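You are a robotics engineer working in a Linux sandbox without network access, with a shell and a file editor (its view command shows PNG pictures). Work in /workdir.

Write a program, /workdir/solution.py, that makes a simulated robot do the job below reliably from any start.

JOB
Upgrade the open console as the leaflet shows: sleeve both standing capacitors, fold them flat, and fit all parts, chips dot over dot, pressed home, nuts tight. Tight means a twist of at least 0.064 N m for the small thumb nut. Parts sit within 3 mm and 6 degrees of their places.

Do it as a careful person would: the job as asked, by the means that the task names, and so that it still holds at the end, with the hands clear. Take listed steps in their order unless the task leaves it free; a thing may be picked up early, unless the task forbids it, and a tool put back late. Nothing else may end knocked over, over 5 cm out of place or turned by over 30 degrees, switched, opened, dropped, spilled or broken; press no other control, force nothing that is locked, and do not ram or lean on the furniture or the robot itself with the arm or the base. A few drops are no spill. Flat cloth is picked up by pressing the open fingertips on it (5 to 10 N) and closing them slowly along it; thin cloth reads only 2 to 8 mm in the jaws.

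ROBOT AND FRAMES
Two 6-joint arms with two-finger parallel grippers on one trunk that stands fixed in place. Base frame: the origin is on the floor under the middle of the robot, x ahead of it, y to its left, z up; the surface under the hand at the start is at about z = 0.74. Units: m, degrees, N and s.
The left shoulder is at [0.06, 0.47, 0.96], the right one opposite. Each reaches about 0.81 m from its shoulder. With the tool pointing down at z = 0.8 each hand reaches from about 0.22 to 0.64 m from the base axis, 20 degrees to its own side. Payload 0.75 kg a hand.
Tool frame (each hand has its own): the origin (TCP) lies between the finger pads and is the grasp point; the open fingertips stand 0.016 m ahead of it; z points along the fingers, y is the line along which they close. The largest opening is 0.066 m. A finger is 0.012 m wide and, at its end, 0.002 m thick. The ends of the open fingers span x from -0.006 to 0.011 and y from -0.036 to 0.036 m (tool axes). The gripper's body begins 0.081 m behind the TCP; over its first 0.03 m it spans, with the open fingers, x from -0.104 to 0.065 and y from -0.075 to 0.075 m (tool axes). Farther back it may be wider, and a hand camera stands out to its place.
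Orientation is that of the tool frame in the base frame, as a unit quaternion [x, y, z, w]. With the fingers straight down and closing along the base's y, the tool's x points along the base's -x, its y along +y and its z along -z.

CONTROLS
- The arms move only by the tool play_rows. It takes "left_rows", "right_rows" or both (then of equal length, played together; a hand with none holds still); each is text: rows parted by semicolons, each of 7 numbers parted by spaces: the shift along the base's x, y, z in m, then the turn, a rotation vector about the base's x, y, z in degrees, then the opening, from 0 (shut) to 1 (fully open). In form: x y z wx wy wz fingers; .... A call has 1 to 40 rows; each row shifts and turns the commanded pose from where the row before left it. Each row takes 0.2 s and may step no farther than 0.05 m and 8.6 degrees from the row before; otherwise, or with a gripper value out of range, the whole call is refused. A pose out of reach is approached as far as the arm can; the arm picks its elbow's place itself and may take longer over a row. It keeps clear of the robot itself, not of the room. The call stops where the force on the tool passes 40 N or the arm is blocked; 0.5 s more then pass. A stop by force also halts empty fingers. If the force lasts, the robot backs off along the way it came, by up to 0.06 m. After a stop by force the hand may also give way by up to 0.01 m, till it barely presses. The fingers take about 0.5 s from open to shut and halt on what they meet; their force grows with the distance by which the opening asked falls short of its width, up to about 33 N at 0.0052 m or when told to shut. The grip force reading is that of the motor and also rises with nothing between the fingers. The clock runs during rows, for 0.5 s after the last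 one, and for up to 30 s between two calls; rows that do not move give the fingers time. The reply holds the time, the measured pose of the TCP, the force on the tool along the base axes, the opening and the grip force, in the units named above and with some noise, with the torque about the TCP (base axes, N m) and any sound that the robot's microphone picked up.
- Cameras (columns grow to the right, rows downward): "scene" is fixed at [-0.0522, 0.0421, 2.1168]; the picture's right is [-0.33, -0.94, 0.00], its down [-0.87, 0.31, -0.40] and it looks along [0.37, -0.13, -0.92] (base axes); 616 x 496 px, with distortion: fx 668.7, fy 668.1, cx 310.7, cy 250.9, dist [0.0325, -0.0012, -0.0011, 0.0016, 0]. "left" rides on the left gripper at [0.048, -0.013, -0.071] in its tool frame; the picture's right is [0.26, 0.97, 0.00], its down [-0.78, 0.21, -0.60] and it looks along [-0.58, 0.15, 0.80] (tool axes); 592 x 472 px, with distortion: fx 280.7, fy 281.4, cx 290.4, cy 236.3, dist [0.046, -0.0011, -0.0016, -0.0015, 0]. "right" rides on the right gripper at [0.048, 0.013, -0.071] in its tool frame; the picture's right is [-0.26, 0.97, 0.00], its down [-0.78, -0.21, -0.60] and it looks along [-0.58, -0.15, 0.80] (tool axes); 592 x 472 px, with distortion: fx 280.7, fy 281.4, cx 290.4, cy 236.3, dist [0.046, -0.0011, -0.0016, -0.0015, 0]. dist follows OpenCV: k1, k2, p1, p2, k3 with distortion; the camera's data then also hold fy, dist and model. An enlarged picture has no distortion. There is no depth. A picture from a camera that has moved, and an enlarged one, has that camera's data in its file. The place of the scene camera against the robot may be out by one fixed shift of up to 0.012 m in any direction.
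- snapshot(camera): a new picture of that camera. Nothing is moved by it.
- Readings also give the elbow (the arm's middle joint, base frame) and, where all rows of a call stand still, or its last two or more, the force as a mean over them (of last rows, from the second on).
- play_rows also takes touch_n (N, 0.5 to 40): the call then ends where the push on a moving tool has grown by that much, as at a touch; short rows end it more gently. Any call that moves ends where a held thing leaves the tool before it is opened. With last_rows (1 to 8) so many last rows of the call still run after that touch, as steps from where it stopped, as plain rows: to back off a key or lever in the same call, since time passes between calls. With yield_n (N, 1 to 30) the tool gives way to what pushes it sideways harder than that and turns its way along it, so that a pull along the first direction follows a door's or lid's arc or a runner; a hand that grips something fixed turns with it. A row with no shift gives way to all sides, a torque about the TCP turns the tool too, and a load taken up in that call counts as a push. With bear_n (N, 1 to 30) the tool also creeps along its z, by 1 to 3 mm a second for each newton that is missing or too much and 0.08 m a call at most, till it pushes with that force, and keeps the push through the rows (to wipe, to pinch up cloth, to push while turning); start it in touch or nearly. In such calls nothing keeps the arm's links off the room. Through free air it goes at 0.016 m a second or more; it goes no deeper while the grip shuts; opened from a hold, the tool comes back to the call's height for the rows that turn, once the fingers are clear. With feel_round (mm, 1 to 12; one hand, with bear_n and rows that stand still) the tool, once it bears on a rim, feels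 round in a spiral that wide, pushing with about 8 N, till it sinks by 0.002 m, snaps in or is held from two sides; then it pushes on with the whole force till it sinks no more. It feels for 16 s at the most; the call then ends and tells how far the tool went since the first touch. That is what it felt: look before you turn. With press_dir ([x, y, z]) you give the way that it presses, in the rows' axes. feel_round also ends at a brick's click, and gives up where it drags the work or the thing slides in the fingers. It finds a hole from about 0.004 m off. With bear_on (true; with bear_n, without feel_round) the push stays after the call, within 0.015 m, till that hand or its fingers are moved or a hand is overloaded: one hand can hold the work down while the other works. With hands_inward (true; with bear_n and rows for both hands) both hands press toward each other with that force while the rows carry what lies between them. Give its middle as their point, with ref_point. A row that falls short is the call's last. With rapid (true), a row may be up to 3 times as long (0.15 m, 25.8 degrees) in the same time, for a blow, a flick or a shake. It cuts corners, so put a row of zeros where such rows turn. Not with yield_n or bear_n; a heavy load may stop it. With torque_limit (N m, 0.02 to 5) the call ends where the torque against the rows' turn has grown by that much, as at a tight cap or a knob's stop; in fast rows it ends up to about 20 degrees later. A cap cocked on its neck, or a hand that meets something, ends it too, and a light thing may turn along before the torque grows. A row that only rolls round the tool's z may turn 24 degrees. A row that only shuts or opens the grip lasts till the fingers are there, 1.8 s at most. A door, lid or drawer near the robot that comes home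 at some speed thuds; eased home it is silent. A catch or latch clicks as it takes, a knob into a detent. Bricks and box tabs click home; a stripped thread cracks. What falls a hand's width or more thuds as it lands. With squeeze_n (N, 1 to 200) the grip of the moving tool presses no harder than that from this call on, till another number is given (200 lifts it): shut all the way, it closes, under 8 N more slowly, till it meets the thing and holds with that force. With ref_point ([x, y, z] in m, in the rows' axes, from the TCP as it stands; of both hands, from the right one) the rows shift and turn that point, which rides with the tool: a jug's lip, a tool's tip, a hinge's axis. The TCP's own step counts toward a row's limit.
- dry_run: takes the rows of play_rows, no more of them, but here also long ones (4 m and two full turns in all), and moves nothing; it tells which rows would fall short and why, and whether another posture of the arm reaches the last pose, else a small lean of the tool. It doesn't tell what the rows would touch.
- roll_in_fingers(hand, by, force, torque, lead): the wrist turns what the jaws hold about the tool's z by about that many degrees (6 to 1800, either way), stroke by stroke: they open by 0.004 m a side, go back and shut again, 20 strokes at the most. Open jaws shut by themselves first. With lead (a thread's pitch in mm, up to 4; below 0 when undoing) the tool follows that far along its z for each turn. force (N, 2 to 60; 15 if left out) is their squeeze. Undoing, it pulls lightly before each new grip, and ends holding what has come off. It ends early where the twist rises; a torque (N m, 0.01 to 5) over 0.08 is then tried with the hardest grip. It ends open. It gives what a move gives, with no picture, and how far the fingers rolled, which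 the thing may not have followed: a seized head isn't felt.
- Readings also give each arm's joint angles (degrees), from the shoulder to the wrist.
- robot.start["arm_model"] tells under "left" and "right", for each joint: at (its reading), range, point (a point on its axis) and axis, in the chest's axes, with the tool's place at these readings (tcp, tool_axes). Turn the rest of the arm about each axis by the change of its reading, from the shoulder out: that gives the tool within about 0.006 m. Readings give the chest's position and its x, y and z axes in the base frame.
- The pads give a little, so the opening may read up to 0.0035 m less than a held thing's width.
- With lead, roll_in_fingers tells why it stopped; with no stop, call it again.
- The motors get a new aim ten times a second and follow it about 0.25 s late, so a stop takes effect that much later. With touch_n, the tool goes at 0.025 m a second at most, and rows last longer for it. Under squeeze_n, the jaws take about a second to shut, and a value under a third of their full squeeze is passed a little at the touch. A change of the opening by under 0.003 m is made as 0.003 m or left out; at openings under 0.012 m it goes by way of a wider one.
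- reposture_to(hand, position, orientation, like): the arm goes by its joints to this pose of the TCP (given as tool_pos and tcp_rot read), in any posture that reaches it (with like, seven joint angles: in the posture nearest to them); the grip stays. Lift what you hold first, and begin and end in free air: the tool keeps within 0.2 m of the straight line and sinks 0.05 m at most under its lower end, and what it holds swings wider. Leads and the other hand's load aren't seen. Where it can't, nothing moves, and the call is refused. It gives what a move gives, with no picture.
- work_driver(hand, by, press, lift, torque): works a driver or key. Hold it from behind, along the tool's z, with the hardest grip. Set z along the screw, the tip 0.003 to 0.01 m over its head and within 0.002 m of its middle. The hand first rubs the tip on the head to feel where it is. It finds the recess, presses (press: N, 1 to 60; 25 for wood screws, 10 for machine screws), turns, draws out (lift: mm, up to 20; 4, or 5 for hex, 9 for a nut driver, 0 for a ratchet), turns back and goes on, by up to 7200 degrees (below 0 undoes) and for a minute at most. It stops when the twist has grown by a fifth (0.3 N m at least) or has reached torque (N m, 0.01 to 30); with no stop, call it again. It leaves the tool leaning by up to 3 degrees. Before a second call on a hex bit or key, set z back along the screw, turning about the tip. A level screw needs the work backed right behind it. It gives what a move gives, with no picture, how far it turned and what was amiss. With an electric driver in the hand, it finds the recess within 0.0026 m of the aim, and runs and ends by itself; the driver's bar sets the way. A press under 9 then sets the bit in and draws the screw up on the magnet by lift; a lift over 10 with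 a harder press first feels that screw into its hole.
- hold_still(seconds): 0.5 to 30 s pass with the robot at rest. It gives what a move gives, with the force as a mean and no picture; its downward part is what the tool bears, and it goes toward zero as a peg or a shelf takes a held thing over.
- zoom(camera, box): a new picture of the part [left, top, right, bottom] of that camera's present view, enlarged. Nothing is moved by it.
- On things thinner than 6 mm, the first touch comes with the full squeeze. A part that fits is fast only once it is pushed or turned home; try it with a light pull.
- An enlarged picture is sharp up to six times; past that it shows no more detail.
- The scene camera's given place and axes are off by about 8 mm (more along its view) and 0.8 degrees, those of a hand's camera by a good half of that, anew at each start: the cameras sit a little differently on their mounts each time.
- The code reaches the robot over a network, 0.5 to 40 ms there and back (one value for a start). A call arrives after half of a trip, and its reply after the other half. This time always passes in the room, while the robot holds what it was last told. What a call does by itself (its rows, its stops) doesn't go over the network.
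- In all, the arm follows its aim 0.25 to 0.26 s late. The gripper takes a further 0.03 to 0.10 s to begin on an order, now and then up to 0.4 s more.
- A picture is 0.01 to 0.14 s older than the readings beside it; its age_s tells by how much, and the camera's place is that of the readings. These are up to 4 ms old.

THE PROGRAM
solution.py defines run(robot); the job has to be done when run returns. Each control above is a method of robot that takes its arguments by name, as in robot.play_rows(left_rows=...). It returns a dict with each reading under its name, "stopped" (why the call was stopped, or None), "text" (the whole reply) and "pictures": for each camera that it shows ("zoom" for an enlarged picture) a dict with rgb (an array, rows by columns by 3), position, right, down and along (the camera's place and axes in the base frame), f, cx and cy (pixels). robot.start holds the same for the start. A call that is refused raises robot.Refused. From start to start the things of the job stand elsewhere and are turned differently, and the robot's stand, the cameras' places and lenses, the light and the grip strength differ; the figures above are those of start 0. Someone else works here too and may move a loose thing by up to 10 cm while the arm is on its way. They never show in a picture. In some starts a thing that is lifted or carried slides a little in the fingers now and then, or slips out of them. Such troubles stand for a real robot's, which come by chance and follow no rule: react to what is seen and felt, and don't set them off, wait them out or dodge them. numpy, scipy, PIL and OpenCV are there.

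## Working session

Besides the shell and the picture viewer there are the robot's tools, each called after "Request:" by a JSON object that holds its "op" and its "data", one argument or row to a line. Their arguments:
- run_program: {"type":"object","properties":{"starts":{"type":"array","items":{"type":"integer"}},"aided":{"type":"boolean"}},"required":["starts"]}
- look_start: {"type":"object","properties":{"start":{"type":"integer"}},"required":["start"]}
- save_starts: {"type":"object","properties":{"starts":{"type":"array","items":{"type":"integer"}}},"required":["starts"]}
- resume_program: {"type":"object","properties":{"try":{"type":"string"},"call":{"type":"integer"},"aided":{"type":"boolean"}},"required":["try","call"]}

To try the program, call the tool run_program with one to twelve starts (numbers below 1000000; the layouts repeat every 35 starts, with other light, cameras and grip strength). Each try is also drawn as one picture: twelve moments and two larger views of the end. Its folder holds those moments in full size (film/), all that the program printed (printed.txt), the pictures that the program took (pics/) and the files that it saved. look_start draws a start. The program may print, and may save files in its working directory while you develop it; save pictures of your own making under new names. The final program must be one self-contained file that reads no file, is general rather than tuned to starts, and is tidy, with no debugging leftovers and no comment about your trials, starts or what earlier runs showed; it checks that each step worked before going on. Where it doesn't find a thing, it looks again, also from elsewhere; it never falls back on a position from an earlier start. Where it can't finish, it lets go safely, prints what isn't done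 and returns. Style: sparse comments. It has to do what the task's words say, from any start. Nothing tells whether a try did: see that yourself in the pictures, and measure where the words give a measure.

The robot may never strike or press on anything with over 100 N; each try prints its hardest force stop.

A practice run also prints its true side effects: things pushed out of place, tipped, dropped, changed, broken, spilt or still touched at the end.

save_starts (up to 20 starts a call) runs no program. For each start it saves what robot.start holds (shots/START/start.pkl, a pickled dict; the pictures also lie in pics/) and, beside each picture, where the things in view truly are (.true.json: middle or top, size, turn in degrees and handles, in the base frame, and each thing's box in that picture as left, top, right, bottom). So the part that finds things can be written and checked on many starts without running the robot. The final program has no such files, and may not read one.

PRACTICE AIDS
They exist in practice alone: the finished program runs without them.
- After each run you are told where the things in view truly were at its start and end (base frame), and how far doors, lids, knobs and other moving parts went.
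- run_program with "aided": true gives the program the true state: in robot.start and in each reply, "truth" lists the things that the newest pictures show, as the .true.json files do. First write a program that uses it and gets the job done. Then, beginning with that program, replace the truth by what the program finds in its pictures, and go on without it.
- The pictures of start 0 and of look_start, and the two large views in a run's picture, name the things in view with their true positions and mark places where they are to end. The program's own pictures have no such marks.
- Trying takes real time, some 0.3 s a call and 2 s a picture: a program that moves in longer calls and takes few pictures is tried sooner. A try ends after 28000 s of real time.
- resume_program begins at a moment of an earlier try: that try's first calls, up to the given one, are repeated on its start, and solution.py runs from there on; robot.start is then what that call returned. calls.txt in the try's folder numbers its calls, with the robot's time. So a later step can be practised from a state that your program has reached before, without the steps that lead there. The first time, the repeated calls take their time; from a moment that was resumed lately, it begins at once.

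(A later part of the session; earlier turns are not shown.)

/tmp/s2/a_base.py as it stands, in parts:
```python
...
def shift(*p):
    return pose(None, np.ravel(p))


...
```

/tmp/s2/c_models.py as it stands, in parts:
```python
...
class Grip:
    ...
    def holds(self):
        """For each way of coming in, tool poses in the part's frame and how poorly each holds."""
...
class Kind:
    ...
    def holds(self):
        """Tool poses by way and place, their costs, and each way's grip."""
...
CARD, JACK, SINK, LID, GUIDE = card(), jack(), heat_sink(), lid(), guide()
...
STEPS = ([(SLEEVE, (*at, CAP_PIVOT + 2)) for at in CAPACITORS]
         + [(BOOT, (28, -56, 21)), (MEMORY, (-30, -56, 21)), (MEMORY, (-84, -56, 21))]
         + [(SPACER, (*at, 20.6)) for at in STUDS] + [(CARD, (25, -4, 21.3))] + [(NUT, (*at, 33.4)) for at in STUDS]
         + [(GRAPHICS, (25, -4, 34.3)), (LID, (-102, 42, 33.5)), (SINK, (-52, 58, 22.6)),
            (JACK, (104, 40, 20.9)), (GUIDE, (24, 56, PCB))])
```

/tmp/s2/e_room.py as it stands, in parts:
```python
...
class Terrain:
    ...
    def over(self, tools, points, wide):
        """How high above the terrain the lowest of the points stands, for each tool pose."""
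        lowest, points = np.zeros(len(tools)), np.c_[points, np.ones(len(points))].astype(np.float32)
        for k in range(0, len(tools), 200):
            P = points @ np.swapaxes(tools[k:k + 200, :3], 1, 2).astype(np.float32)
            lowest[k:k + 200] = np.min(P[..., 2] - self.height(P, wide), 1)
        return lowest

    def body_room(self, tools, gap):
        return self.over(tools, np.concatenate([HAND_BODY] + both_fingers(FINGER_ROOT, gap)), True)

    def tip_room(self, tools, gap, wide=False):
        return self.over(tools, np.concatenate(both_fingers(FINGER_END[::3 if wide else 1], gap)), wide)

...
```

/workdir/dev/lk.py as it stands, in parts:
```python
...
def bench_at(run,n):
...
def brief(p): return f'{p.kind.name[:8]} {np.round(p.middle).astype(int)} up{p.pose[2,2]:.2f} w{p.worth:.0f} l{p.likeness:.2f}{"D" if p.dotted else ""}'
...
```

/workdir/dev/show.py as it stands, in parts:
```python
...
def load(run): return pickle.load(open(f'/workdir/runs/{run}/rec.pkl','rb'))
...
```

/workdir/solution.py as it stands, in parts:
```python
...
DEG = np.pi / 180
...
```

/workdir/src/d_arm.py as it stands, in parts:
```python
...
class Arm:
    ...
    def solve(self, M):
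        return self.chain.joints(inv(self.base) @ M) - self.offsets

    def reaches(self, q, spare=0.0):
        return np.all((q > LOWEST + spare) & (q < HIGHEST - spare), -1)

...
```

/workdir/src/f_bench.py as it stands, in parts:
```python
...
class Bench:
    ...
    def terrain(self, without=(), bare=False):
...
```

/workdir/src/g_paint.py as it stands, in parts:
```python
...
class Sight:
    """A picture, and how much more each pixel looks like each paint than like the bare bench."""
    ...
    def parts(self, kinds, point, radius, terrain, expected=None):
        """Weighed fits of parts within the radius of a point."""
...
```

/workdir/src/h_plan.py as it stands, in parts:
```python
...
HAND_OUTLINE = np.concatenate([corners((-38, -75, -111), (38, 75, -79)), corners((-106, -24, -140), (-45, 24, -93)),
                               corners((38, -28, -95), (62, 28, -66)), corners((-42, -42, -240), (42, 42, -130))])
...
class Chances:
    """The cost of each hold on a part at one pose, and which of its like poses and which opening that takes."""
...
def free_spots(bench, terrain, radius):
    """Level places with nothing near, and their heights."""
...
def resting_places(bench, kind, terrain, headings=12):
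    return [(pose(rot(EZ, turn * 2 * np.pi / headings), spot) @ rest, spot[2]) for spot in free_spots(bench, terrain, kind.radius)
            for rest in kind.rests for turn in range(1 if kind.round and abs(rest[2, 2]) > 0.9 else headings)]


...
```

```bash
cd /workdir; cat src/j_job.py
```

```text
from i_hands import *


# ---------------------------------------------------------------- the job

# Heights over its seat: where a part first meets the console, where it stops unforced, and below which it is in.
ENTRIES = {SLEEVE: (30, 0, 19), SPACER: (19, 0, 9), CARD: (9, 1, 3.2), NUT: (6, 4, 5.4), LID: (9, 1, 4.5), SINK: (17, 0, 6),
           JACK: (7, 1, 3.5), GUIDE: (15, 0, 7), **dict.fromkeys(CHIPS, (4, 1, 3.1))}
SNAPPING = (*CHIPS, CARD, LID, JACK)
CLEARLY_SEEN = {SINK: 0.37, LID: 0.5, JACK: 0.5, NUT: 0.45}
RESTS_ON = {CARD: SPACER, NUT: CARD, GRAPHICS: CARD}
STROKE, NUT_RUN, NUT_GRIP, TIGHT = 150 * DEG, 1400 * DEG, 4.6, 0.13
PATIENCE = 5000
PATIENCE = 3400  #dev


def sits(kind, M, seat):
    """Whether a part at M is in its seat, if not yet home."""
    off = apply(M, kind.middle) - apply(seat, kind.middle)
    aside, above = {SLEEVE: (4.5, 5), NUT: (2.2, 6.5)}.get(kind, (2.2, 2.8))
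    return norm(off[:2]) < aside and off[2] < above and turn_between(kind, M, seat) < (20 if kind.round else 8) * DEG


def sleeve_seat(k, degrees):
    """Where a sleeve sits on a capacitor that is folded so far."""
    return pivot(k, degrees) @ shift(0, 0, 2)


class Job(Hands):
    def __init__(self, robot):
        super().__init__(robot)
        self.seated, self.bent, self.station = {}, set(), None
        self.troubled, self.uncovered, self.drags = False, 0, 0

    def locate(self, kind):
        """The likeliest loose part of a kind, or one that lies on the console, searched for and studied where need be."""
        for _ in range(60):
            part = max((p for p in self.loose if p.kind is kind), key=lambda p: p.likeness + self.on_console(p.middle), default=None)
            if part is None:
                self.seek(kind)
                continue
            upright = part.pose[2, 2] > 0.7
            unsure = (kind in CHIPS and upright and not part.dotted) or (kind is NUT and not upright and not part.studied)
            if part.studied > 1 or (part.likeness > (0.55, 0.3)[part.studied] and not unsure):
                return part
            self.study(part)
        raise Hopeless(f'no {kind.name} was made out')

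    def uncover(self, card):
        """Moves the card and looks where it lay, since small parts may hide under it."""
        place, self.uncovered = card.middle, self.uncovered + 0.25
        with contextlib.suppress(NoHold):
            self.move_aside(card)
        self.uncovered = np.ceil(self.uncovered)
        self.scan([place], 220, 70)

    def seek(self, kind):
        """Looks for a missing part, first under the card."""
        card = next((p for p in self.loose if p.kind is CARD), None)
        if card and self.uncovered < 1 + (self.rounds > 2):
            self.uncover(card)
        elif self.pending[0] or self.rounds < 7:
            if self.rounds == 4 and not self.pending[0]:
                self.phantoms = []
            self.search(kind)
        else:
            raise Hopeless(f'no {kind.name} was found')

    def make_room(self, part, seat):
        """Looks again at a part that offers no hold, then clears what lies near its seat or near it, and at last distrusts it."""
        if part.studied < 2:
            return self.study(part)
        for point in (apply(seat, part.kind.middle), part.middle):
            for other in sorted(self.loose, key=lambda p: norm(p.middle - point) - p.kind.radius):
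                if other is not part and norm(other.middle - point) < other.kind.radius + part.kind.radius + 14:
                    with contextlib.suppress(NoHold):
                        return self.move_aside(other)
        self.phantoms.append(part)
        self.forget(part)

    def offer(self, arm, seat, aside):
        """Lines the load up over its seat and lowers it in; returns the height at which it stays."""
        kind = arm.load.kind
        entry, rest, inside = ENTRIES[kind]
        middle = apply(seat, kind.middle)

        def tool_at(height):
            return self.console @ shift(*aside, height) @ seat @ inv(arm.held)

        if self.hover(arm, self.console @ shift(0, 0, entry + 16) @ seat).score < 0.25:
            raise Trouble(f'the {kind.name} has turned in the fingers')
        for height in (entry + 9, entry + 5):
            if height < entry + 9:
                see_held(arm)
            self.aim_at(arm, middle, 130, False)
            if kind is not SLEEVE and self.terrain().tip_room(tool_at(rest)[None], arm.gap)[0] < -2.5:
                raise Trouble(f'the {kind.name} has slid too far')
            arm.line(tool_at(height))
        left = feel_in(arm, tool_at, entry + 2.5, rest, inside * (kind is SLEEVE))
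        spy.log('left', kind.name, left)  #dev
        if kind is NUT and left < inside + 0.5:
            # A nut that has caught the thread stays behind under a light pull.
            arm.roll(arm.solve(shift(0, 0, -3) @ arm.tool), STROKE)
            arm.grip(0, 4)
            arm.rise(14)
            arm.grip(0, kind.squeeze)
        elif left > inside or kind in SNAPPING:
            return left
        see_held(arm)
        self.glimpse(arm, middle, 130, False)
        off = apply(inv(self.console) @ arm.tool @ arm.held, kind.middle) - middle
        spy.log('seen at', off)  #dev
        return off[2] if norm(off[:2]) < (4.8 if kind.round else 2.5) else entry

    def put_in(self, arm, seat):
        """Offers the load to its seat till it goes in or stays behind there."""
        kind = arm.load.kind
        entry, _, inside = ENTRIES[kind]
        arm.heard = []
        for attempt in range(2 if kind is SLEEVE else 5):
            try:
                left = self.offer(arm, seat, self.random.normal(0, 0.5, 2) * (attempt > 1))
                if left < inside or (kind in SNAPPING and 'snap' in arm.heard):
                    return
                arm.rise(max(entry + 12 - left, 8))
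            except Trouble:
                if arm.lost_load and apart(arm.tool @ arm.held, self.console @ seat)[0] < entry + 26:
                    spy.log('stayed behind', kind.name, arm.gap)  #dev
                    return
                raise
        raise Trouble(f'the {kind.name} does not go in')

    def count_in(self, n, part):
        part.seat, self.seated[n] = shift(STEPS[n][1]), part
        part.pose = self.console @ part.seat
        self.fitted.append(part)

    def place(self, n):
        """Brings a part to the seat of step n, or at least a move nearer to it."""
        kind, seat = STEPS[n][0], self.console @ shift(STEPS[n][1])
        for part in self.loose:
            if part.kind is kind and sits(kind, part.pose, seat):
                spy.log('found in its seat', kind.name)  #dev
                self.count_in(n, part)
                self.phantoms.append(part)
                return self.forget(part)
        if n in self.bent:
            self.bent.remove(n)
            self.stand_up(n)
        part = self.locate(kind)
        if sits(kind, part.pose, seat):
            return
        if kind is CARD and self.uncovered < 1 and sum(p.kind is NUT and p.likeness > 0.5 for p in self.loose) < len(STUDS):
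            return self.uncover(part)
        try:
            move = plan(self, part, None if kind in CHIPS and not part.dotted and part.studied < 3 else seat, self.barred)
        except NoHold:
            spy.log('no hold', kind.name, part.middle, part.studied, part.likeness)  #dev
            return self.make_room(part, seat)
        arm, seat = move.arm, inv(self.console) @ move.target
        self.pick(part, move)
        if not move.final:
            return self.set_down(arm, move.target, move.openings[1])
        if kind is NUT:
            q = arm.solve(move.target @ NUT.likes @ inv(arm.held))
            seat = seat @ NUT.likes[np.argmin(np.where(arm.reaches(q), np.abs(q[:, 5] + 0.85 * STROKE), 9))]
        if kind is SLEEVE:
            self.bent.add(n)
        self.put_in(arm, seat)
        try:
            if kind in SNAPPING and not arm.lost_load:
                arm.grip(0, 200)
                press(arm, (10, 18, 24))
                arm.push(3, squeeze_n=5)
        finally:
            self.count_in(n, part)
            part.fast = kind in SNAPPING and 'snap' in arm.heard
            self.let_go(arm, move.openings[1])
        if not part.fast and kind is not NUT:
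            part.fast = self.in_place(n, arm) and kind not in SNAPPING

    def in_place(self, n, arm=None):
        """Tells whether the part of step n is in its seat; if not, it counts as loose again."""
        part = self.seated[n]
        kind, middle = part.kind, apply(part.seat, part.kind.middle)
        seats = np.array([sleeve_seat(n, a) for a in (0, 10, 20)] if kind is SLEEVE else [shift(0, 0, 2 * (kind is NUT)) @ part.seat])
        self.fitted.remove(part)
        try:
            for attempt in range(3):
                point, size = apply(self.console, middle), kind.radius + 100
                view = arm.look_at(point, size) if arm and not attempt else self.look_down(point, 170, size, whim=0.25 * attempt)
                if view is None:
                    continue
                steady = self.see_console(view, [(kind.shape, self.console @ part.seat)], middle)
                fits = [(track(kind.shape, view, M, 4, about_middle(kind, M, (3, 3, 1.2), 2), grain=0.4), M) for M in self.console @ seats]
                fit, M = max(fits, key=lambda pair: pair[0].score)
                spy.log('in place', kind.name, fit.score, apply(fit.pose, kind.middle) - apply(M, kind.middle), apart(fit.pose, M)[1] / DEG, mark_shows(view, kind, fit.pose)); spy.show(view, 'seat', (self.board(), self.console), (kind.shape, fit.pose))  #dev
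                wrong_way = kind in CHIPS and mark_shows(view, kind, fit.pose) is False
                if fit.score > CLEARLY_SEEN.get(kind, 0.6) and sits(kind, fit.pose, M) and not wrong_way:
                    return True
                if not steady and attempt < 2:
                    self.check_console()
        finally:
            self.fitted.append(part)
        self.fitted.remove(self.seated.pop(n))
        self.recheck(Part(kind, self.console @ part.seat))
        return False

    def press_top(self, n):
        """Presses a part home with the shut fingertips."""
        part = self.seated[n]
        spot = apply(part.seat, [0, 0, part.kind.outer[:, 2].max()])
        arm, M = self.hand_at(apply(self.console, spot) + EZ, self.console[:3, int(part.kind in (LID, JACK))])
        R = M[:3, :3]
        tip = TIP_MIDDLE + 4.5 * np.clip(-R[2, 0] / 0.06, -1, 1) * EX

        def tool_at(height):
            return pose(R, apply(self.console, spot + height * EZ) - R @ tip)

        arm.opening, arm.heard = 34, []
        travel(arm, arm.solve(tool_at(24)), self.terrain())
        self.aim_at(arm, spot, 120)
        arm.grip(0, 200)
        descend(arm, tool_at(0), (10,), 1)
        feel_in(arm, tool_at, 5, 0, sways=0)
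        press(arm, (12, 20, 27 + 3 * min(part.presses, 1)))
        part.fast, part.presses = 'snap' in arm.heard, part.presses + 1
        arm.rise(24)
        arm.grip(45)
        part.fast = part.fast or (self.in_place(n, arm) and part.presses > 2)

    def tighten(self, n):
        """Runs a nut down its stud stroke by stroke, at last slowly and with the hardest grip."""
        nut = self.seated[n]
        foot = nut.seat[:3, 3]
        arm, M = self.hand_at(apply(self.console, foot + 5 * EZ), self.console[:3, 0])
        R = arm.tool_at(np.r_[arm.solve(M)[:5], -STROKE])[:3, :3]

        def tool_at(height):
            return pose(R, apply(self.console, foot + height * EZ) - R @ [1, 0, TIP])

        arm.opening = 24
        travel(arm, arm.solve(tool_at(28)), self.terrain())
        self.aim_at(arm, foot, 110)
        descend(arm, tool_at(NUT_GRIP), (14, 7, 0))
        strikes = 0
        try:
            while not nut.fast:
                slowly = nut.turned > NUT_RUN
                arm.grip(0, 200 if slowly else 15, 4)
                spy.log('stroke', nut.turned / DEG, apply(inv(self.console) @ arm.tool, [0, 0, TIP]) - foot, arm.gap, 'drift', apply(self.console, foot) - apply(self.station, foot))  #dev
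                if abs(arm.gap - 13) > 2.2 or nut.turned > 3 * NUT_RUN:
                    break
                back = (apply(self.station, foot) - apply(self.console, foot)) * [1, 1, 0]
                q = arm.solve(shift(back / max(norm(back) / 3, 1)) @ tool_at(NUT_GRIP))
                # A stroke that is cut short or drags the console may have met the end of the thread, so the next one is slow.
                turned, nut.turned = nut.turned + 2 * STROKE, max(nut.turned + STROKE, NUT_RUN + STROKE)
                for to in np.linspace(-STROKE, STROKE, 26)[1:] if slowly else [STROKE]:
                    arm.roll(q, to, rest=3 if slowly else 1)
                    strikes = tally_twist(arm, strikes) if slowly else 0
                    if strikes > 2:
                        nut.fast = True
                        break
                if not nut.fast:
                    arm.grip(24)
                    arm.roll(arm.solve(tool_at(NUT_GRIP)), -STROKE)
                    self.aim_at(arm, foot, 100)
                    nut.turned = turned
                    if abs(apply(inv(self.console) @ arm.tool, [0, 0, TIP])[2] - foot[2] - NUT_GRIP + 0.3) < 2.5:
                        arm.correct(0.6, 0.5)
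                        arm.line(tool_at(NUT_GRIP), learn=None)
                    else:
                        descend(arm, tool_at(NUT_GRIP), (7, 0))
        finally:
            arm.grip(24, rest=3)
        arm.rise(26)
        if not nut.fast and self.in_place(n, arm):
            nut.turned = min(nut.turned, 2 * NUT_RUN)

    def fit(self, n):
        if self.done(n):
            return True
        if n not in self.seated:
            self.place(n)
        elif STEPS[n][0] is NUT:
            self.tighten(n)
        elif STEPS[n][0] in SNAPPING:
            self.press_top(n)
        else:
            part = self.seated[n]
            part.fast = self.in_place(n)
        return self.done(n)

    def stand_up(self, k):
        """Centres a bare capacitor between the fingers, since a sleeve that did not go on may have bent it over."""
        arm, _ = self.straddle(np.r_[CAPACITORS[k], CAP_TOP - 6], 50)
        arm.grip(0, 5, 6)
        spy.log('stand up', arm.gap)  #dev
        arm.grip(30, rest=3)
        arm.rise(34)

    def fold(self, k):
        """Pushes a sleeved capacitor over along its arc with the shut fingers."""
        def tool_at(degrees, clear):
            return pose(R, apply(self.console @ pivot(k, degrees), [0, 4.3 + clear, 18]) - R @ TIP_MIDDLE)

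        sleeve, middle = self.seated[k], apply(pivot(k, 45), [0, 5, 18])
        arm, M = self.hand_at(apply(self.console, middle), self.console[:3, 1])
        R, arm.opening = M[:3, :3], 30
        travel(arm, arm.solve(shift(0, 0, 30) @ tool_at(0, 13)), self.terrain())
        self.aim_at(arm, middle, 130)
        arm.opening = 0
        descend(arm, tool_at(0, 13), (14, 0), 1.5)
        arm.through(arm.solve(np.array([tool_at(a, 2 - a / 45) for a in range(0, 91, 6)])), learn=None)
        arm.line(tool_at(90, -5), learn=None)
        spy.log('folded', arm.tips - apply(tool_at(90, 0), TIP_MIDDLE), arm.force, arm.heard)  #dev
        arm.line(tool_at(90, 34), learn=None)
        self.folded[k], sleeve.seat = True, sleeve_seat(k, 90)
        arm.grip(50)
        view = arm.look_at(apply(self.console, middle), 110)
        self.see_console(view, near=middle)
        fits = [track(SLEEVE.shape, view, self.console @ sleeve_seat(k, a), 1.5, stiffness((1, 1, 2.5), 1), grain=0.4) for a in (90, 75, 60, 40, 20, 0)]
        spy.log('fold', np.array([f.score for f in fits]), untwist(inv(self.console @ sleeve.seat) @ fits[0].pose)); spy.show(view, 'fold', (self.board(), self.console), (SLEEVE.shape, fits[0].pose))  #dev
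        if fits[0].score < max(0.4, *[f.score - 0.03 for f in fits]):
            self.folded[k], sleeve.seat = False, sleeve_seat(k, 0)
        self.set_console(self.console, middle)
        return self.folded[k]

    def farthest_seat(self, M):
        shoulders = np.array([arm.chain.shoulder for arm in self.arms])
        return max(norm((apply(M, at) - shoulders)[:, :2]).min() + 65 * (kind is NUT) for kind, at in STEPS)

    def draw_console(self):
        """Draws the console a little nearer by its video socket where a seat is at the end of the arms' reach."""
        if self.farthest_seat(self.console) < 680:
            return True
        if self.station is None:
            steps = [shift(x, y, 0) for x in range(-32, 1, 2) for y in range(-24, 25, 2) if np.hypot(x, y) < 32.5]
            self.station = min(steps, key=lambda S: max(self.farthest_seat(S @ self.console), 672) + 0.05 * norm(S[:3, 3])) @ self.console
        way = (self.station - self.console)[:3, 3] * [1, 1, 0]
        if norm(way) < 5 + 4 * self.drags:
            return True
        for part in self.loose:
            if np.any(np.all(np.abs(apply(inv(self.station) @ part.pose, part.kind.skin)[:, :2]) < [140, 96], 1)):
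                self.move_aside(part)
                return False
        spot = np.array([25, -4, PCB + 1])
        arm, M = self.straddle(spot, 30)
        try:
            arm.grip(0, 200, 4)
            spy.log('drag', way, arm.gap, arm.tips - apply(M, TIP_MIDDLE))  #dev
            if abs(arm.gap - 19) < 3:
                arm.line(shift(way) @ M, 4, learn=None)
                lag = np.clip((way + apply(M, TIP_MIDDLE) - arm.tips) @ unit(way), 0, 10)
                arm.line(shift(way + lag * unit(way)) @ M, 4, learn=None)
                spy.log('dragged', arm.tips - apply(M, TIP_MIDDLE), arm.force)  #dev
                arm.relax()
                self.set_console(shift((arm.tips - apply(M, TIP_MIDDLE)) * [1, 1, 0]) @ self.console)
        finally:
            arm.grip(30, rest=3)
        arm.rise(34)
        self.drags += 1
        self.check_console()
        return False

    def persist(self, step, *args, attempts=20, patience=PATIENCE):
        """Repeats a step till it tells that it is done."""
        self.barred, self.rounds, self.pending = [], 0, [[]]
        for _ in range(attempts):
            if max(arm.reply['t'] for arm in self.arms) > patience:
                break
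            try:
                if self.troubled:
                    self.recover()
                self.troubled = False
                if step(*args):
                    return True
            except Exception as trouble:
                spy.log('TROUBLE', trouble) if isinstance(trouble, Trouble) else spy.crash()  #dev
                if not isinstance(trouble, Trouble) and _ > 2: self.troubled = True; break  #dev
                self.troubled = True
                if isinstance(trouble, Hopeless):
                    break
        return False

    def done(self, n):
        return n in self.seated and self.seated[n].fast

    def assemble(self):
        for n, (kind, _) in enumerate(STEPS):
            if not self.done(n) and all(self.done(m) for m, (other, _) in enumerate(STEPS) if other is RESTS_ON.get(kind)):
                self.persist(self.fit, n)
                spy.log('STEP', n, kind.name, self.done(n))  #dev
            for k in (0, 1) if n == 1 else ():
                if self.done(k) and not self.folded[k]:
                    self.persist(self.fold, k, attempts=4)

    def work(self):
        self.prepare()
        retry(self.survey)
        self.persist(self.draw_console, attempts=6)
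        self.station = self.console
        self.assemble()
        # Nothing snaps on the heat sink and the guide, so they are checked last; what is missing gets a second turn.
        for n, (kind, _) in enumerate(STEPS):
            if kind in (SINK, GUIDE) and self.done(n):
                self.persist(self.look_over, n, attempts=2)
        self.assemble()

    def look_over(self, n):
        return n not in self.seated or self.in_place(n)

    def withdraw(self):
        for arm in self.arms:
            self.park(arm)
        return True

    def left_to_do(self):
        return ([f'fit the {kind.name}' for n, (kind, _) in enumerate(STEPS) if not self.done(n)]
                + ['fold a capacitor' for folded in self.folded if not folded])


def press(arm, forces):
    """Pushes down ever harder till something snaps home."""
    arm.goal = arm.q.copy()
    for force in forces:
        if 'snap' not in arm.heard:
            arm.push(force)
            spy.log('press', force, arm.tips - apply(arm.tool_at(arm.goal), TIP_MIDDLE), arm.force, arm.heard)  #dev


def tally_twist(arm, strikes):
    """Adds up the evidence that a nut is tight; the torque reading is too noisy to trust once."""
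    twist = arm.twist()
    if twist > TIGHT:
        twist = min(twist, arm.twist(True) + 0.02)
    if twist < 0.6 * TIGHT and strikes < 2:
        return 0
    return strikes + int(twist > TIGHT) + int(twist > 1.45 * TIGHT)


def run(robot):
    robot = spy.start(robot)  #dev
    job = Job(robot)
    try:
        job.work()
    except Exception as error:
        print('Stopped:', error)
        spy.crash()  #dev
        job.troubled = True
    job.persist(job.withdraw, attempts=4, patience=np.inf)
    undone = job.left_to_do()
    print('Not done: ' + ', '.join(undone) if undone else 'The console is upgraded.')
    spy.log('END', undone, spy.cpu())  #dev
```

```bash
cd /workdir; sed -n 60,120p src/d_arm.py; cat > dev/t70.py <<'E'
import sys; sys.path[:0]=['/workdir/dev','/workdir/src']
from lk import *
def jack_at(run,n):
    b,v,st=bench_at(run,n)
    b.bumps=[]
    found=Sight(b,v,st['point'],True).parts([JACK],st['point'],24,b.terrain(bare=True),None)
    p=max(found,key=lambda p:p.worth)
    b.loose=[p]
    return b,p
if __name__=='__main__':
    b,p=jack_at(sys.argv[1],int(sys.argv[2]))
    print(brief(p));print(np.round(p.pose,2))
    land=b.terrain([p]);G,poor,grips=JACK.holds()
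    seat=b.console@shift(STEPS[13][1])
    for arm in b.arms:
        c=Chances(arm,JACK,p.pose,land); e=Chances(arm,JACK,seat,land,True)
        print(arm.side)
        for w in range(len(G)):
            a=(c.cost+poor)[w].min();d=(e.cost+poor)[w].min()
            if np.isfinite(a) or np.isfinite(d): print(w,np.round(G[w,4,:3,2],2),np.round(a,2),np.round(d,2))
    print(free_spots(b,land,JACK.radius))
E
python3 dev/t70.py 020_start29 1054
```

```text
    def lead(self, q, slack):
        """The command that holds the joints at q, each at a share (-1 to 1) of its friction."""
        M, axes, points = self.frames(q)
        upper, fore, hand = np.diff([*points[1:4], M[:3, 3]], axis=0) @ [np.cos(q[0]), np.sin(q[0]), 0] / 300
        wrist = 0.28 * axes[3:5] @ np.cross(EZ, M[:3, 2])
        sag = np.array([0, -upper - 0.68 * fore - 0.36 * hand, -0.4 * fore - 0.1 * hand, *wrist, 0]) * DEG
        return q + sag + slack * (FRICTION + np.abs(sag) * [0, 0.46, 0.1, 0, 0, 0])

    def read(self, reply, side):
        """Joint angles that agree best with all the readings of a reply."""
        angles = np.array(reply[side + '_joint angles'])[[0, 1, 3, 4, 5, 6]] * DEG
        q = angles * [self.sign, 1, 1, self.sign, 1, self.sign]
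        M, axes, points = self.frames(q)
        R = Rotation.from_quat(reply[side + '_tcp_rot']).as_matrix()
        elbow = np.cross(axes, points[2] - points).T * (np.arange(6) < 2)
        J = np.r_[self.jacobian(q), elbow, np.eye(6)]
        miss = np.r_[np.array(reply[side + '_tool_pos']) * 1000 - M[:3, 3], rotvec(R @ M[:3, :3].T),
                     np.array(reply[side + '_elbow']) * 1000 - points[2], np.zeros(6)]
        w = 1 / np.repeat([0.08, 0.06 * DEG, 0.1, 0.05 * DEG], [3, 3, 3, 6])
        return q + np.linalg.lstsq(J * w[:, None], miss * w, rcond=None)[0]


LOWEST = np.array([-100, -60, 34, -115, 14, -165]) * DEG
HIGHEST = np.array([100, 66, 150, 115, 118, 165]) * DEG
FRICTION = np.array([0.1, 0.47, 0.27, 0.06, 0.1, 0.09]) * DEG
GIVE = np.array([0.4, 0.21, 0.18, 0.9, 0.9, 2.0]) * DEG / 1000
JAWS = 66.0


class Trouble(Exception):
    """A step that did not go as planned."""


class Hopeless(Trouble):
    """A step that is not worth another try."""


def retry(step, *args):
    for _ in range(2):
        with contextlib.suppress(Trouble):
            return step(*args)
    return step(*args)


class Arm:
    """One arm: moves it in spite of friction, and learns from pictures where it truly is."""

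    def __init__(self, robot, side):
        self.robot, self.side = robot, side
        self.chain = Chain(robot.start, side)
        self.offsets, self.base, self.sightings, self.heard = np.zeros(6), np.eye(4), [], []
        self.note(robot.start)
        self.mount = inv(self.chain.tool(self.q)) @ camera_pose(robot.start['pictures'][side])
        self.opening, self.load, self.slipped = JAWS, None, False
        self.dazzled = np.mean(np.min(robot.start['pictures'][side]['rgb'], 2) > 245) > 0.15
        self.lose_aim()

    def note(self, reply):
        self.reply, self.q = reply, self.chain.read(reply, self.side)
        self.gap = reply[self.side + '_finger_gap'] * 1000
        self.force, self.torque = np.array(reply[self.side + '_force']), np.array(reply[self.side + '_ft_torque'])
jack blo [ 273 -402  753] up0.00 w1669 l1.38
[[   0.01   -0.3    -0.95  286.2 ]
 [  -0.01    0.95   -0.3  -398.17]
 [   1.      0.01    0.    748.16]
 [   0.      0.      0.      1.  ]]
right
18 [ 0.71  0.   -0.71] inf 0.96
19 [ 0.61  0.   -0.79] inf 0.67
20 [ 0.5   0.   -0.87] inf 0.5
21 [ 0.38  0.   -0.92] inf 0.94
36 [-1.  0. -0.] 0.35 inf
37 [-0.99  0.    0.13] 0.15 inf
38 [-0.97  0.    0.26] 0.22 inf
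39 [-0.92  0.    0.38] 0.32 inf
40 [-0.87  0.    0.5 ] 0.48 inf
41 [-0.79  0.    0.61] 0.69 inf
42 [-0.71  0.    0.71] 1.1 inf
67 [ 0.61  0.   -0.79] inf 0.73
68 [ 0.5   0.   -0.87] inf 0.5
69 [ 0.38  0.   -0.92] inf 0.75
left
[array([370.,  46., 745.]), array([370.,  80., 745.]), array([ 368., -234.,  745.]), array([494., 180., 745.])]
```

```bash
cd /workdir; cat > dev/t71.py <<'E'
import sys; sys.path[:0]=['/workdir/dev','/workdir/src']
from t70 import *
b,p=jack_at(sys.argv[1],int(sys.argv[2]))
print(np.round(b.console,2))
land=b.terrain([p]);G,poor,grips=JACK.holds()
seat=b.console@shift(STEPS[13][1])
print(seat[:3,3])
for arm in b.arms:
    print(arm.side)
    for w in list(range(14,35))+list(range(62,83)):
        T=seat@G[w,4];q=arm.solve(T);q2=arm.solve(shift(0,0,30)@T)
        print(w,np.round(G[w,4,:3,2],2),np.round(q/DEG),arm.reaches(q,.5*DEG),arm.reaches(q2,.5*DEG),np.round([land.over(T[None],HAND_OUTLINE,True)[0],land.body_room(T[None],64)[0],land.tip_room(T[None],60)[0]],1)) if np.isfinite(q).all() else None
E
python3 dev/t71.py 020_start29 1054; grep -h "plan jack" runs/01[6-9]_*/log.txt runs/020*/log.txt | cut -c1-170 | head -70
```

```text
[[  1.    -0.1    0.   453.37]
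 [  0.1    1.     0.   -87.46]
 [  0.     0.     1.   744.69]
 [  0.     0.     0.     1.  ]]
[552.98 -37.53 765.59]
right
14 [ 0.97  0.   -0.26] [  56.   60.   76. -110.   52.  137.] True True [-38.9 -38.9 -11.4]
15 [ 0.92  0.   -0.38] [  55.   57.   76. -100.   46.  129.] True True [-25.2 -25.2  -7.4]
16 [ 0.87  0.   -0.5 ] [ 54.  55.  74. -88.  40. 116.] True True [-11.  -11.   -3.2]
17 [ 0.79  0.   -0.61] [ 53.  53.  71. -72.  38. 100.] True True [3.6 3.6 1.2]
18 [ 0.71  0.   -0.71] [ 51.  53.  67. -54.  39.  83.] True True [18.5 16.6  5.9]
19 [ 0.61  0.   -0.79] [ 50.  54.  60. -38.  43.  67.] True True [33.6 23.7 11. ]
20 [ 0.5   0.   -0.87] [ 48.  57.  51. -25.  52.  55.] True True [46.6 28.7 18. ]
21 [ 0.38  0.   -0.92] [ 46.  63.  37. -16.  64.  46.] True True [58.2 32.6 22.5]
62 [ 0.97  0.   -0.26] [  56.   61.   76. -110.   52.  -42.] True True [-86.3 -86.3 -15.2]
63 [ 0.92  0.   -0.38] [  55.   57.   76. -101.   46.  -50.] True True [-67.1 -67.1 -10.5]
64 [ 0.87  0.   -0.5 ] [ 54.  55.  75. -89.  41. -62.] True True [-46.8 -46.8  -6.1]
65 [ 0.79  0.   -0.61] [ 53.  53.  72. -73.  38. -78.] True True [-25.6 -25.6  -1.5]
66 [ 0.71  0.   -0.71] [ 52.  53.  68. -55.  38. -95.] True True [-3.6 -3.6  3.5]
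67 [ 0.61  0.   -0.79] [  50.   54.   62.  -39.   43. -111.] True True [18.8 18.8  8.9]
68 [ 0.5   0.   -0.87] [  48.   56.   53.  -26.   50. -124.] True True [39.3 25.5 12.5]
69 [ 0.38  0.   -0.92] [  46.   61.   41.  -17.   62. -133.] True True [58.4 30.1 19.1]
left
[1516 2933s] plan jack block right stage  3.06 0.37 0.04 0.81 tip [-0.46  0.   16.06] z [ 0.99  0.   -0.13] y [-0. -1. -0.]
[1536 2965s] plan jack block right final  0.63 0.45 0.02 0.17 tip [-0.14  0.   17.09] z [ 0.13  0.   -0.99] y [0. 1. 0.]
[1039 1550s] plan jack block right stage  2.58 0.09 0.02 0.66 tip [ 0.  0. 17.] z [ 0.  0. -1.] y [-0. -1. -0.]
[1060 1585s] plan jack block left final  0.6 0.45 0.02 0.13 tip [-0.14  0.   17.09] z [ 0.13  0.   -0.99] y [-0. -1. -0.]
[968 1428s] plan jack block right final  0.16 0.07 0.02 0.07 tip [ 0.  0. 17.] z [ 0.  0. -1.] y [0. 1. 0.]
[944 1389s] plan jack block right stage  2.01 0.07 0.03 0.07 tip [-1.81  0.   18.36] z [ 0.61  0.   -0.79] y [0. 1. 0.]
[966 1424s] plan jack block right final  0.64 0.45 0.02 0.17 tip [-0.14  0.   17.09] z [ 0.13  0.   -0.99] y [0. 1. 0.]
[1095 1669s] plan jack block right final  0.19 0.1 0.02 0.07 tip [ 0.  0. 17.] z [ 0.  0. -1.] y [0. 1. 0.]
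[871 1259s] plan jack block right stage  2.04 0.07 0.03 0.07 tip [-1.81  0.   18.36] z [ 0.61  0.   -0.79] y [0. 1. 0.]
[892 1295s] plan jack block right final  0.67 0.43 0.02 0.21 tip [-0.14  0.   17.09] z [ 0.13  0.   -0.99] y [0. 1. 0.]
[989 1508s] plan jack block right final  0.51 0.31 0.02 0.19 tip [-0.36  0.   17.34] z [ 0.26  0.   -0.97] y [-0. -1. -0.]
[1043 1523s] plan jack block right final  0.63 0.17 0.02 0.44 tip [-1.35  0.   18.34] z [ 0.5   0.   -0.87] y [0. 1. 0.]
[990 1517s] plan jack block right final  1.47 1.17 0.02 0.27 tip [-0.14  0.   17.09] z [ 0.13  0.   -0.99] y [-0. -1. -0.]
[1179 1801s] plan jack block right final  0.23 0.12 0.02 0.09 tip [ 0.  0. 17.] z [ 0.  0. -1.] y [-0. -1. -0.]grep: runs/01[6-9]_*/log.txt: No such file or directory
```

```bash
cd /workdir; cat > dev/t72.py <<'E'
import sys; sys.path[:0]=['/workdir/dev','/workdir/src']
from t70 import *
b,p=jack_at(sys.argv[1],int(sys.argv[2]))
land=b.terrain([p]);G,poor,grips=JACK.holds()
phi=np.round(np.arctan2(G[:,4,0,2],-G[:,4,2,2])/DEG)
places=resting_places(b,JACK,land)
for r,rest in enumerate(JACK.rests):
    best={}
    for M,floor in places:
        if abs(M[2,:3]@rest[2,:3]-1)>1e-6: continue
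        for arm in b.arms:
            c=(Chances(arm,JACK,M,land,floor=floor).cost+poor).min(1)
            for w in np.flatnonzero(np.isfinite(c)): best[phi[w]]=min(best.get(phi[w],99),c[w])
    print(r,{int(k):round(float(best[k]),1) for k in sorted(best)})
E
python3 dev/t72.py 020_start29 1054; python3 - <<'E'
import json,glob,collections
c=collections.Counter()
for s in list(range(20))+list(range(350,375)):
    for t in json.load(open(f'/workdir/shots/{s}/pics/000_scene.true.json'))['things']:
        if t['name']=='jack block': print(s,s%35,t['centre'],t['tilt'],t['yaw'])
E
```

```text
0 {-22: 2.3, -15: 1.3, -7: 0.9, 0: 0.6, 7: 0.4, 15: 0.3, 23: 0.2, 30: 0.1, 38: 0.1, 45: 0.1, 52: 0.2, 60: 0.3, 68: 0.4, 75: 0.6, 82: 0.8, 90: 1.1, 98: 1.8}
1 {-150: 2.5, -142: 1.2, -135: 0.9, -128: 0.6, -120: 0.5, -113: 0.3, -105: 0.2, -97: 0.1, -90: 0.1, -82: 0.1, -75: 0.2, -68: 0.3, -60: 0.5, -52: 0.6, -45: 0.9, -38: 1.2, -30: 2.5}
2 {-172: 0.1, -165: 0.2, -158: 0.3, -150: 0.4, -142: 0.6, -135: 0.8, -128: 1.2, -120: 2.3, 120: 2.3, 128: 1.2, 135: 0.8, 142: 0.6, 150: 0.4, 158: 0.3, 165: 0.2, 172: 0.1, 180: 0.1}
0 0 [0.573, -0.449, 0.753] 0 150.0
1 1 [0.572, -0.375, 0.758] 0 -49.0
2 2 [0.599, -0.464, 0.753] 0 -33.0
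3 3 [0.445, -0.525, 0.753] 0 -159.0
4 4 [0.464, -0.42, 0.758] 0 -149.0
5 5 [0.574, -0.437, 0.749] 39 -62.0
6 6 [0.453, -0.512, 0.753] 0 -150.0
7 7 [0.41, -0.373, 0.758] 90 48.0
8 8 [0.507, -0.371, 0.754] 39 -38.0
9 9 [0.54, -0.387, 0.758] 90 85.0
10 10 [0.633, -0.353, 0.759] 2 84.0
11 11 [0.358, -0.431, 0.756] 10 -11.0
12 12 [0.317, -0.387, 0.759] 2 -179.0
13 13 [0.442, -0.406, 0.764] 0 156.0
14 14 [0.515, -0.457, 0.753] 0 -22.0
15 15 [0.476, -0.431, 0.753] 90 90.0
16 16 [0.513, -0.462, 0.753] 0 -115.0
17 17 [0.567, -0.446, 0.749] 39 -94.0
18 18 [0.398, -0.464, 0.753] 0 -11.0
19 19 [0.33, -0.46, 0.753] 0 116.0
350 0 [0.573, -0.449, 0.753] 0 150.0
351 1 [0.572, -0.375, 0.758] 0 -49.0
352 2 [0.599, -0.464, 0.753] 0 -33.0
353 3 [0.445, -0.525, 0.753] 0 -159.0
354 4 [0.464, -0.42, 0.758] 0 -149.0
355 5 [0.574, -0.437, 0.749] 39 -62.0
356 6 [0.453, -0.512, 0.753] 0 -150.0
357 7 [0.41, -0.373, 0.758] 90 48.0
358 8 [0.507, -0.371, 0.754] 39 -38.0
359 9 [0.54, -0.388, 0.758] 90 85.0
360 10 [0.633, -0.353, 0.759] 2 84.0
361 11 [0.358, -0.431, 0.756] 10 -11.0
362 12 [0.317, -0.387, 0.759] 2 -179.0
363 13 [0.442, -0.406, 0.764] 0 156.0
364 14 [0.515, -0.457, 0.753] 0 -22.0
365 15 [0.476, -0.431, 0.753] 90 90.0
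366 16 [0.513, -0.462, 0.753] 0 -115.0
367 17 [0.567, -0.446, 0.749] 39 -94.0
368 18 [0.398, -0.464, 0.753] 0 -11.0
369 19 [0.33, -0.46, 0.753] 0 116.0
370 20 [0.307, -0.413, 0.757] 60 135.0
371 21 [0.288, -0.428, 0.749] 39 -91.0
372 22 [0.406, -0.422, 0.755] 37 131.0
373 23 [0.374, -0.453, 0.753] 0 -132.0
374 24 [0.404, -0.465, 0.753] 0 48.0
```

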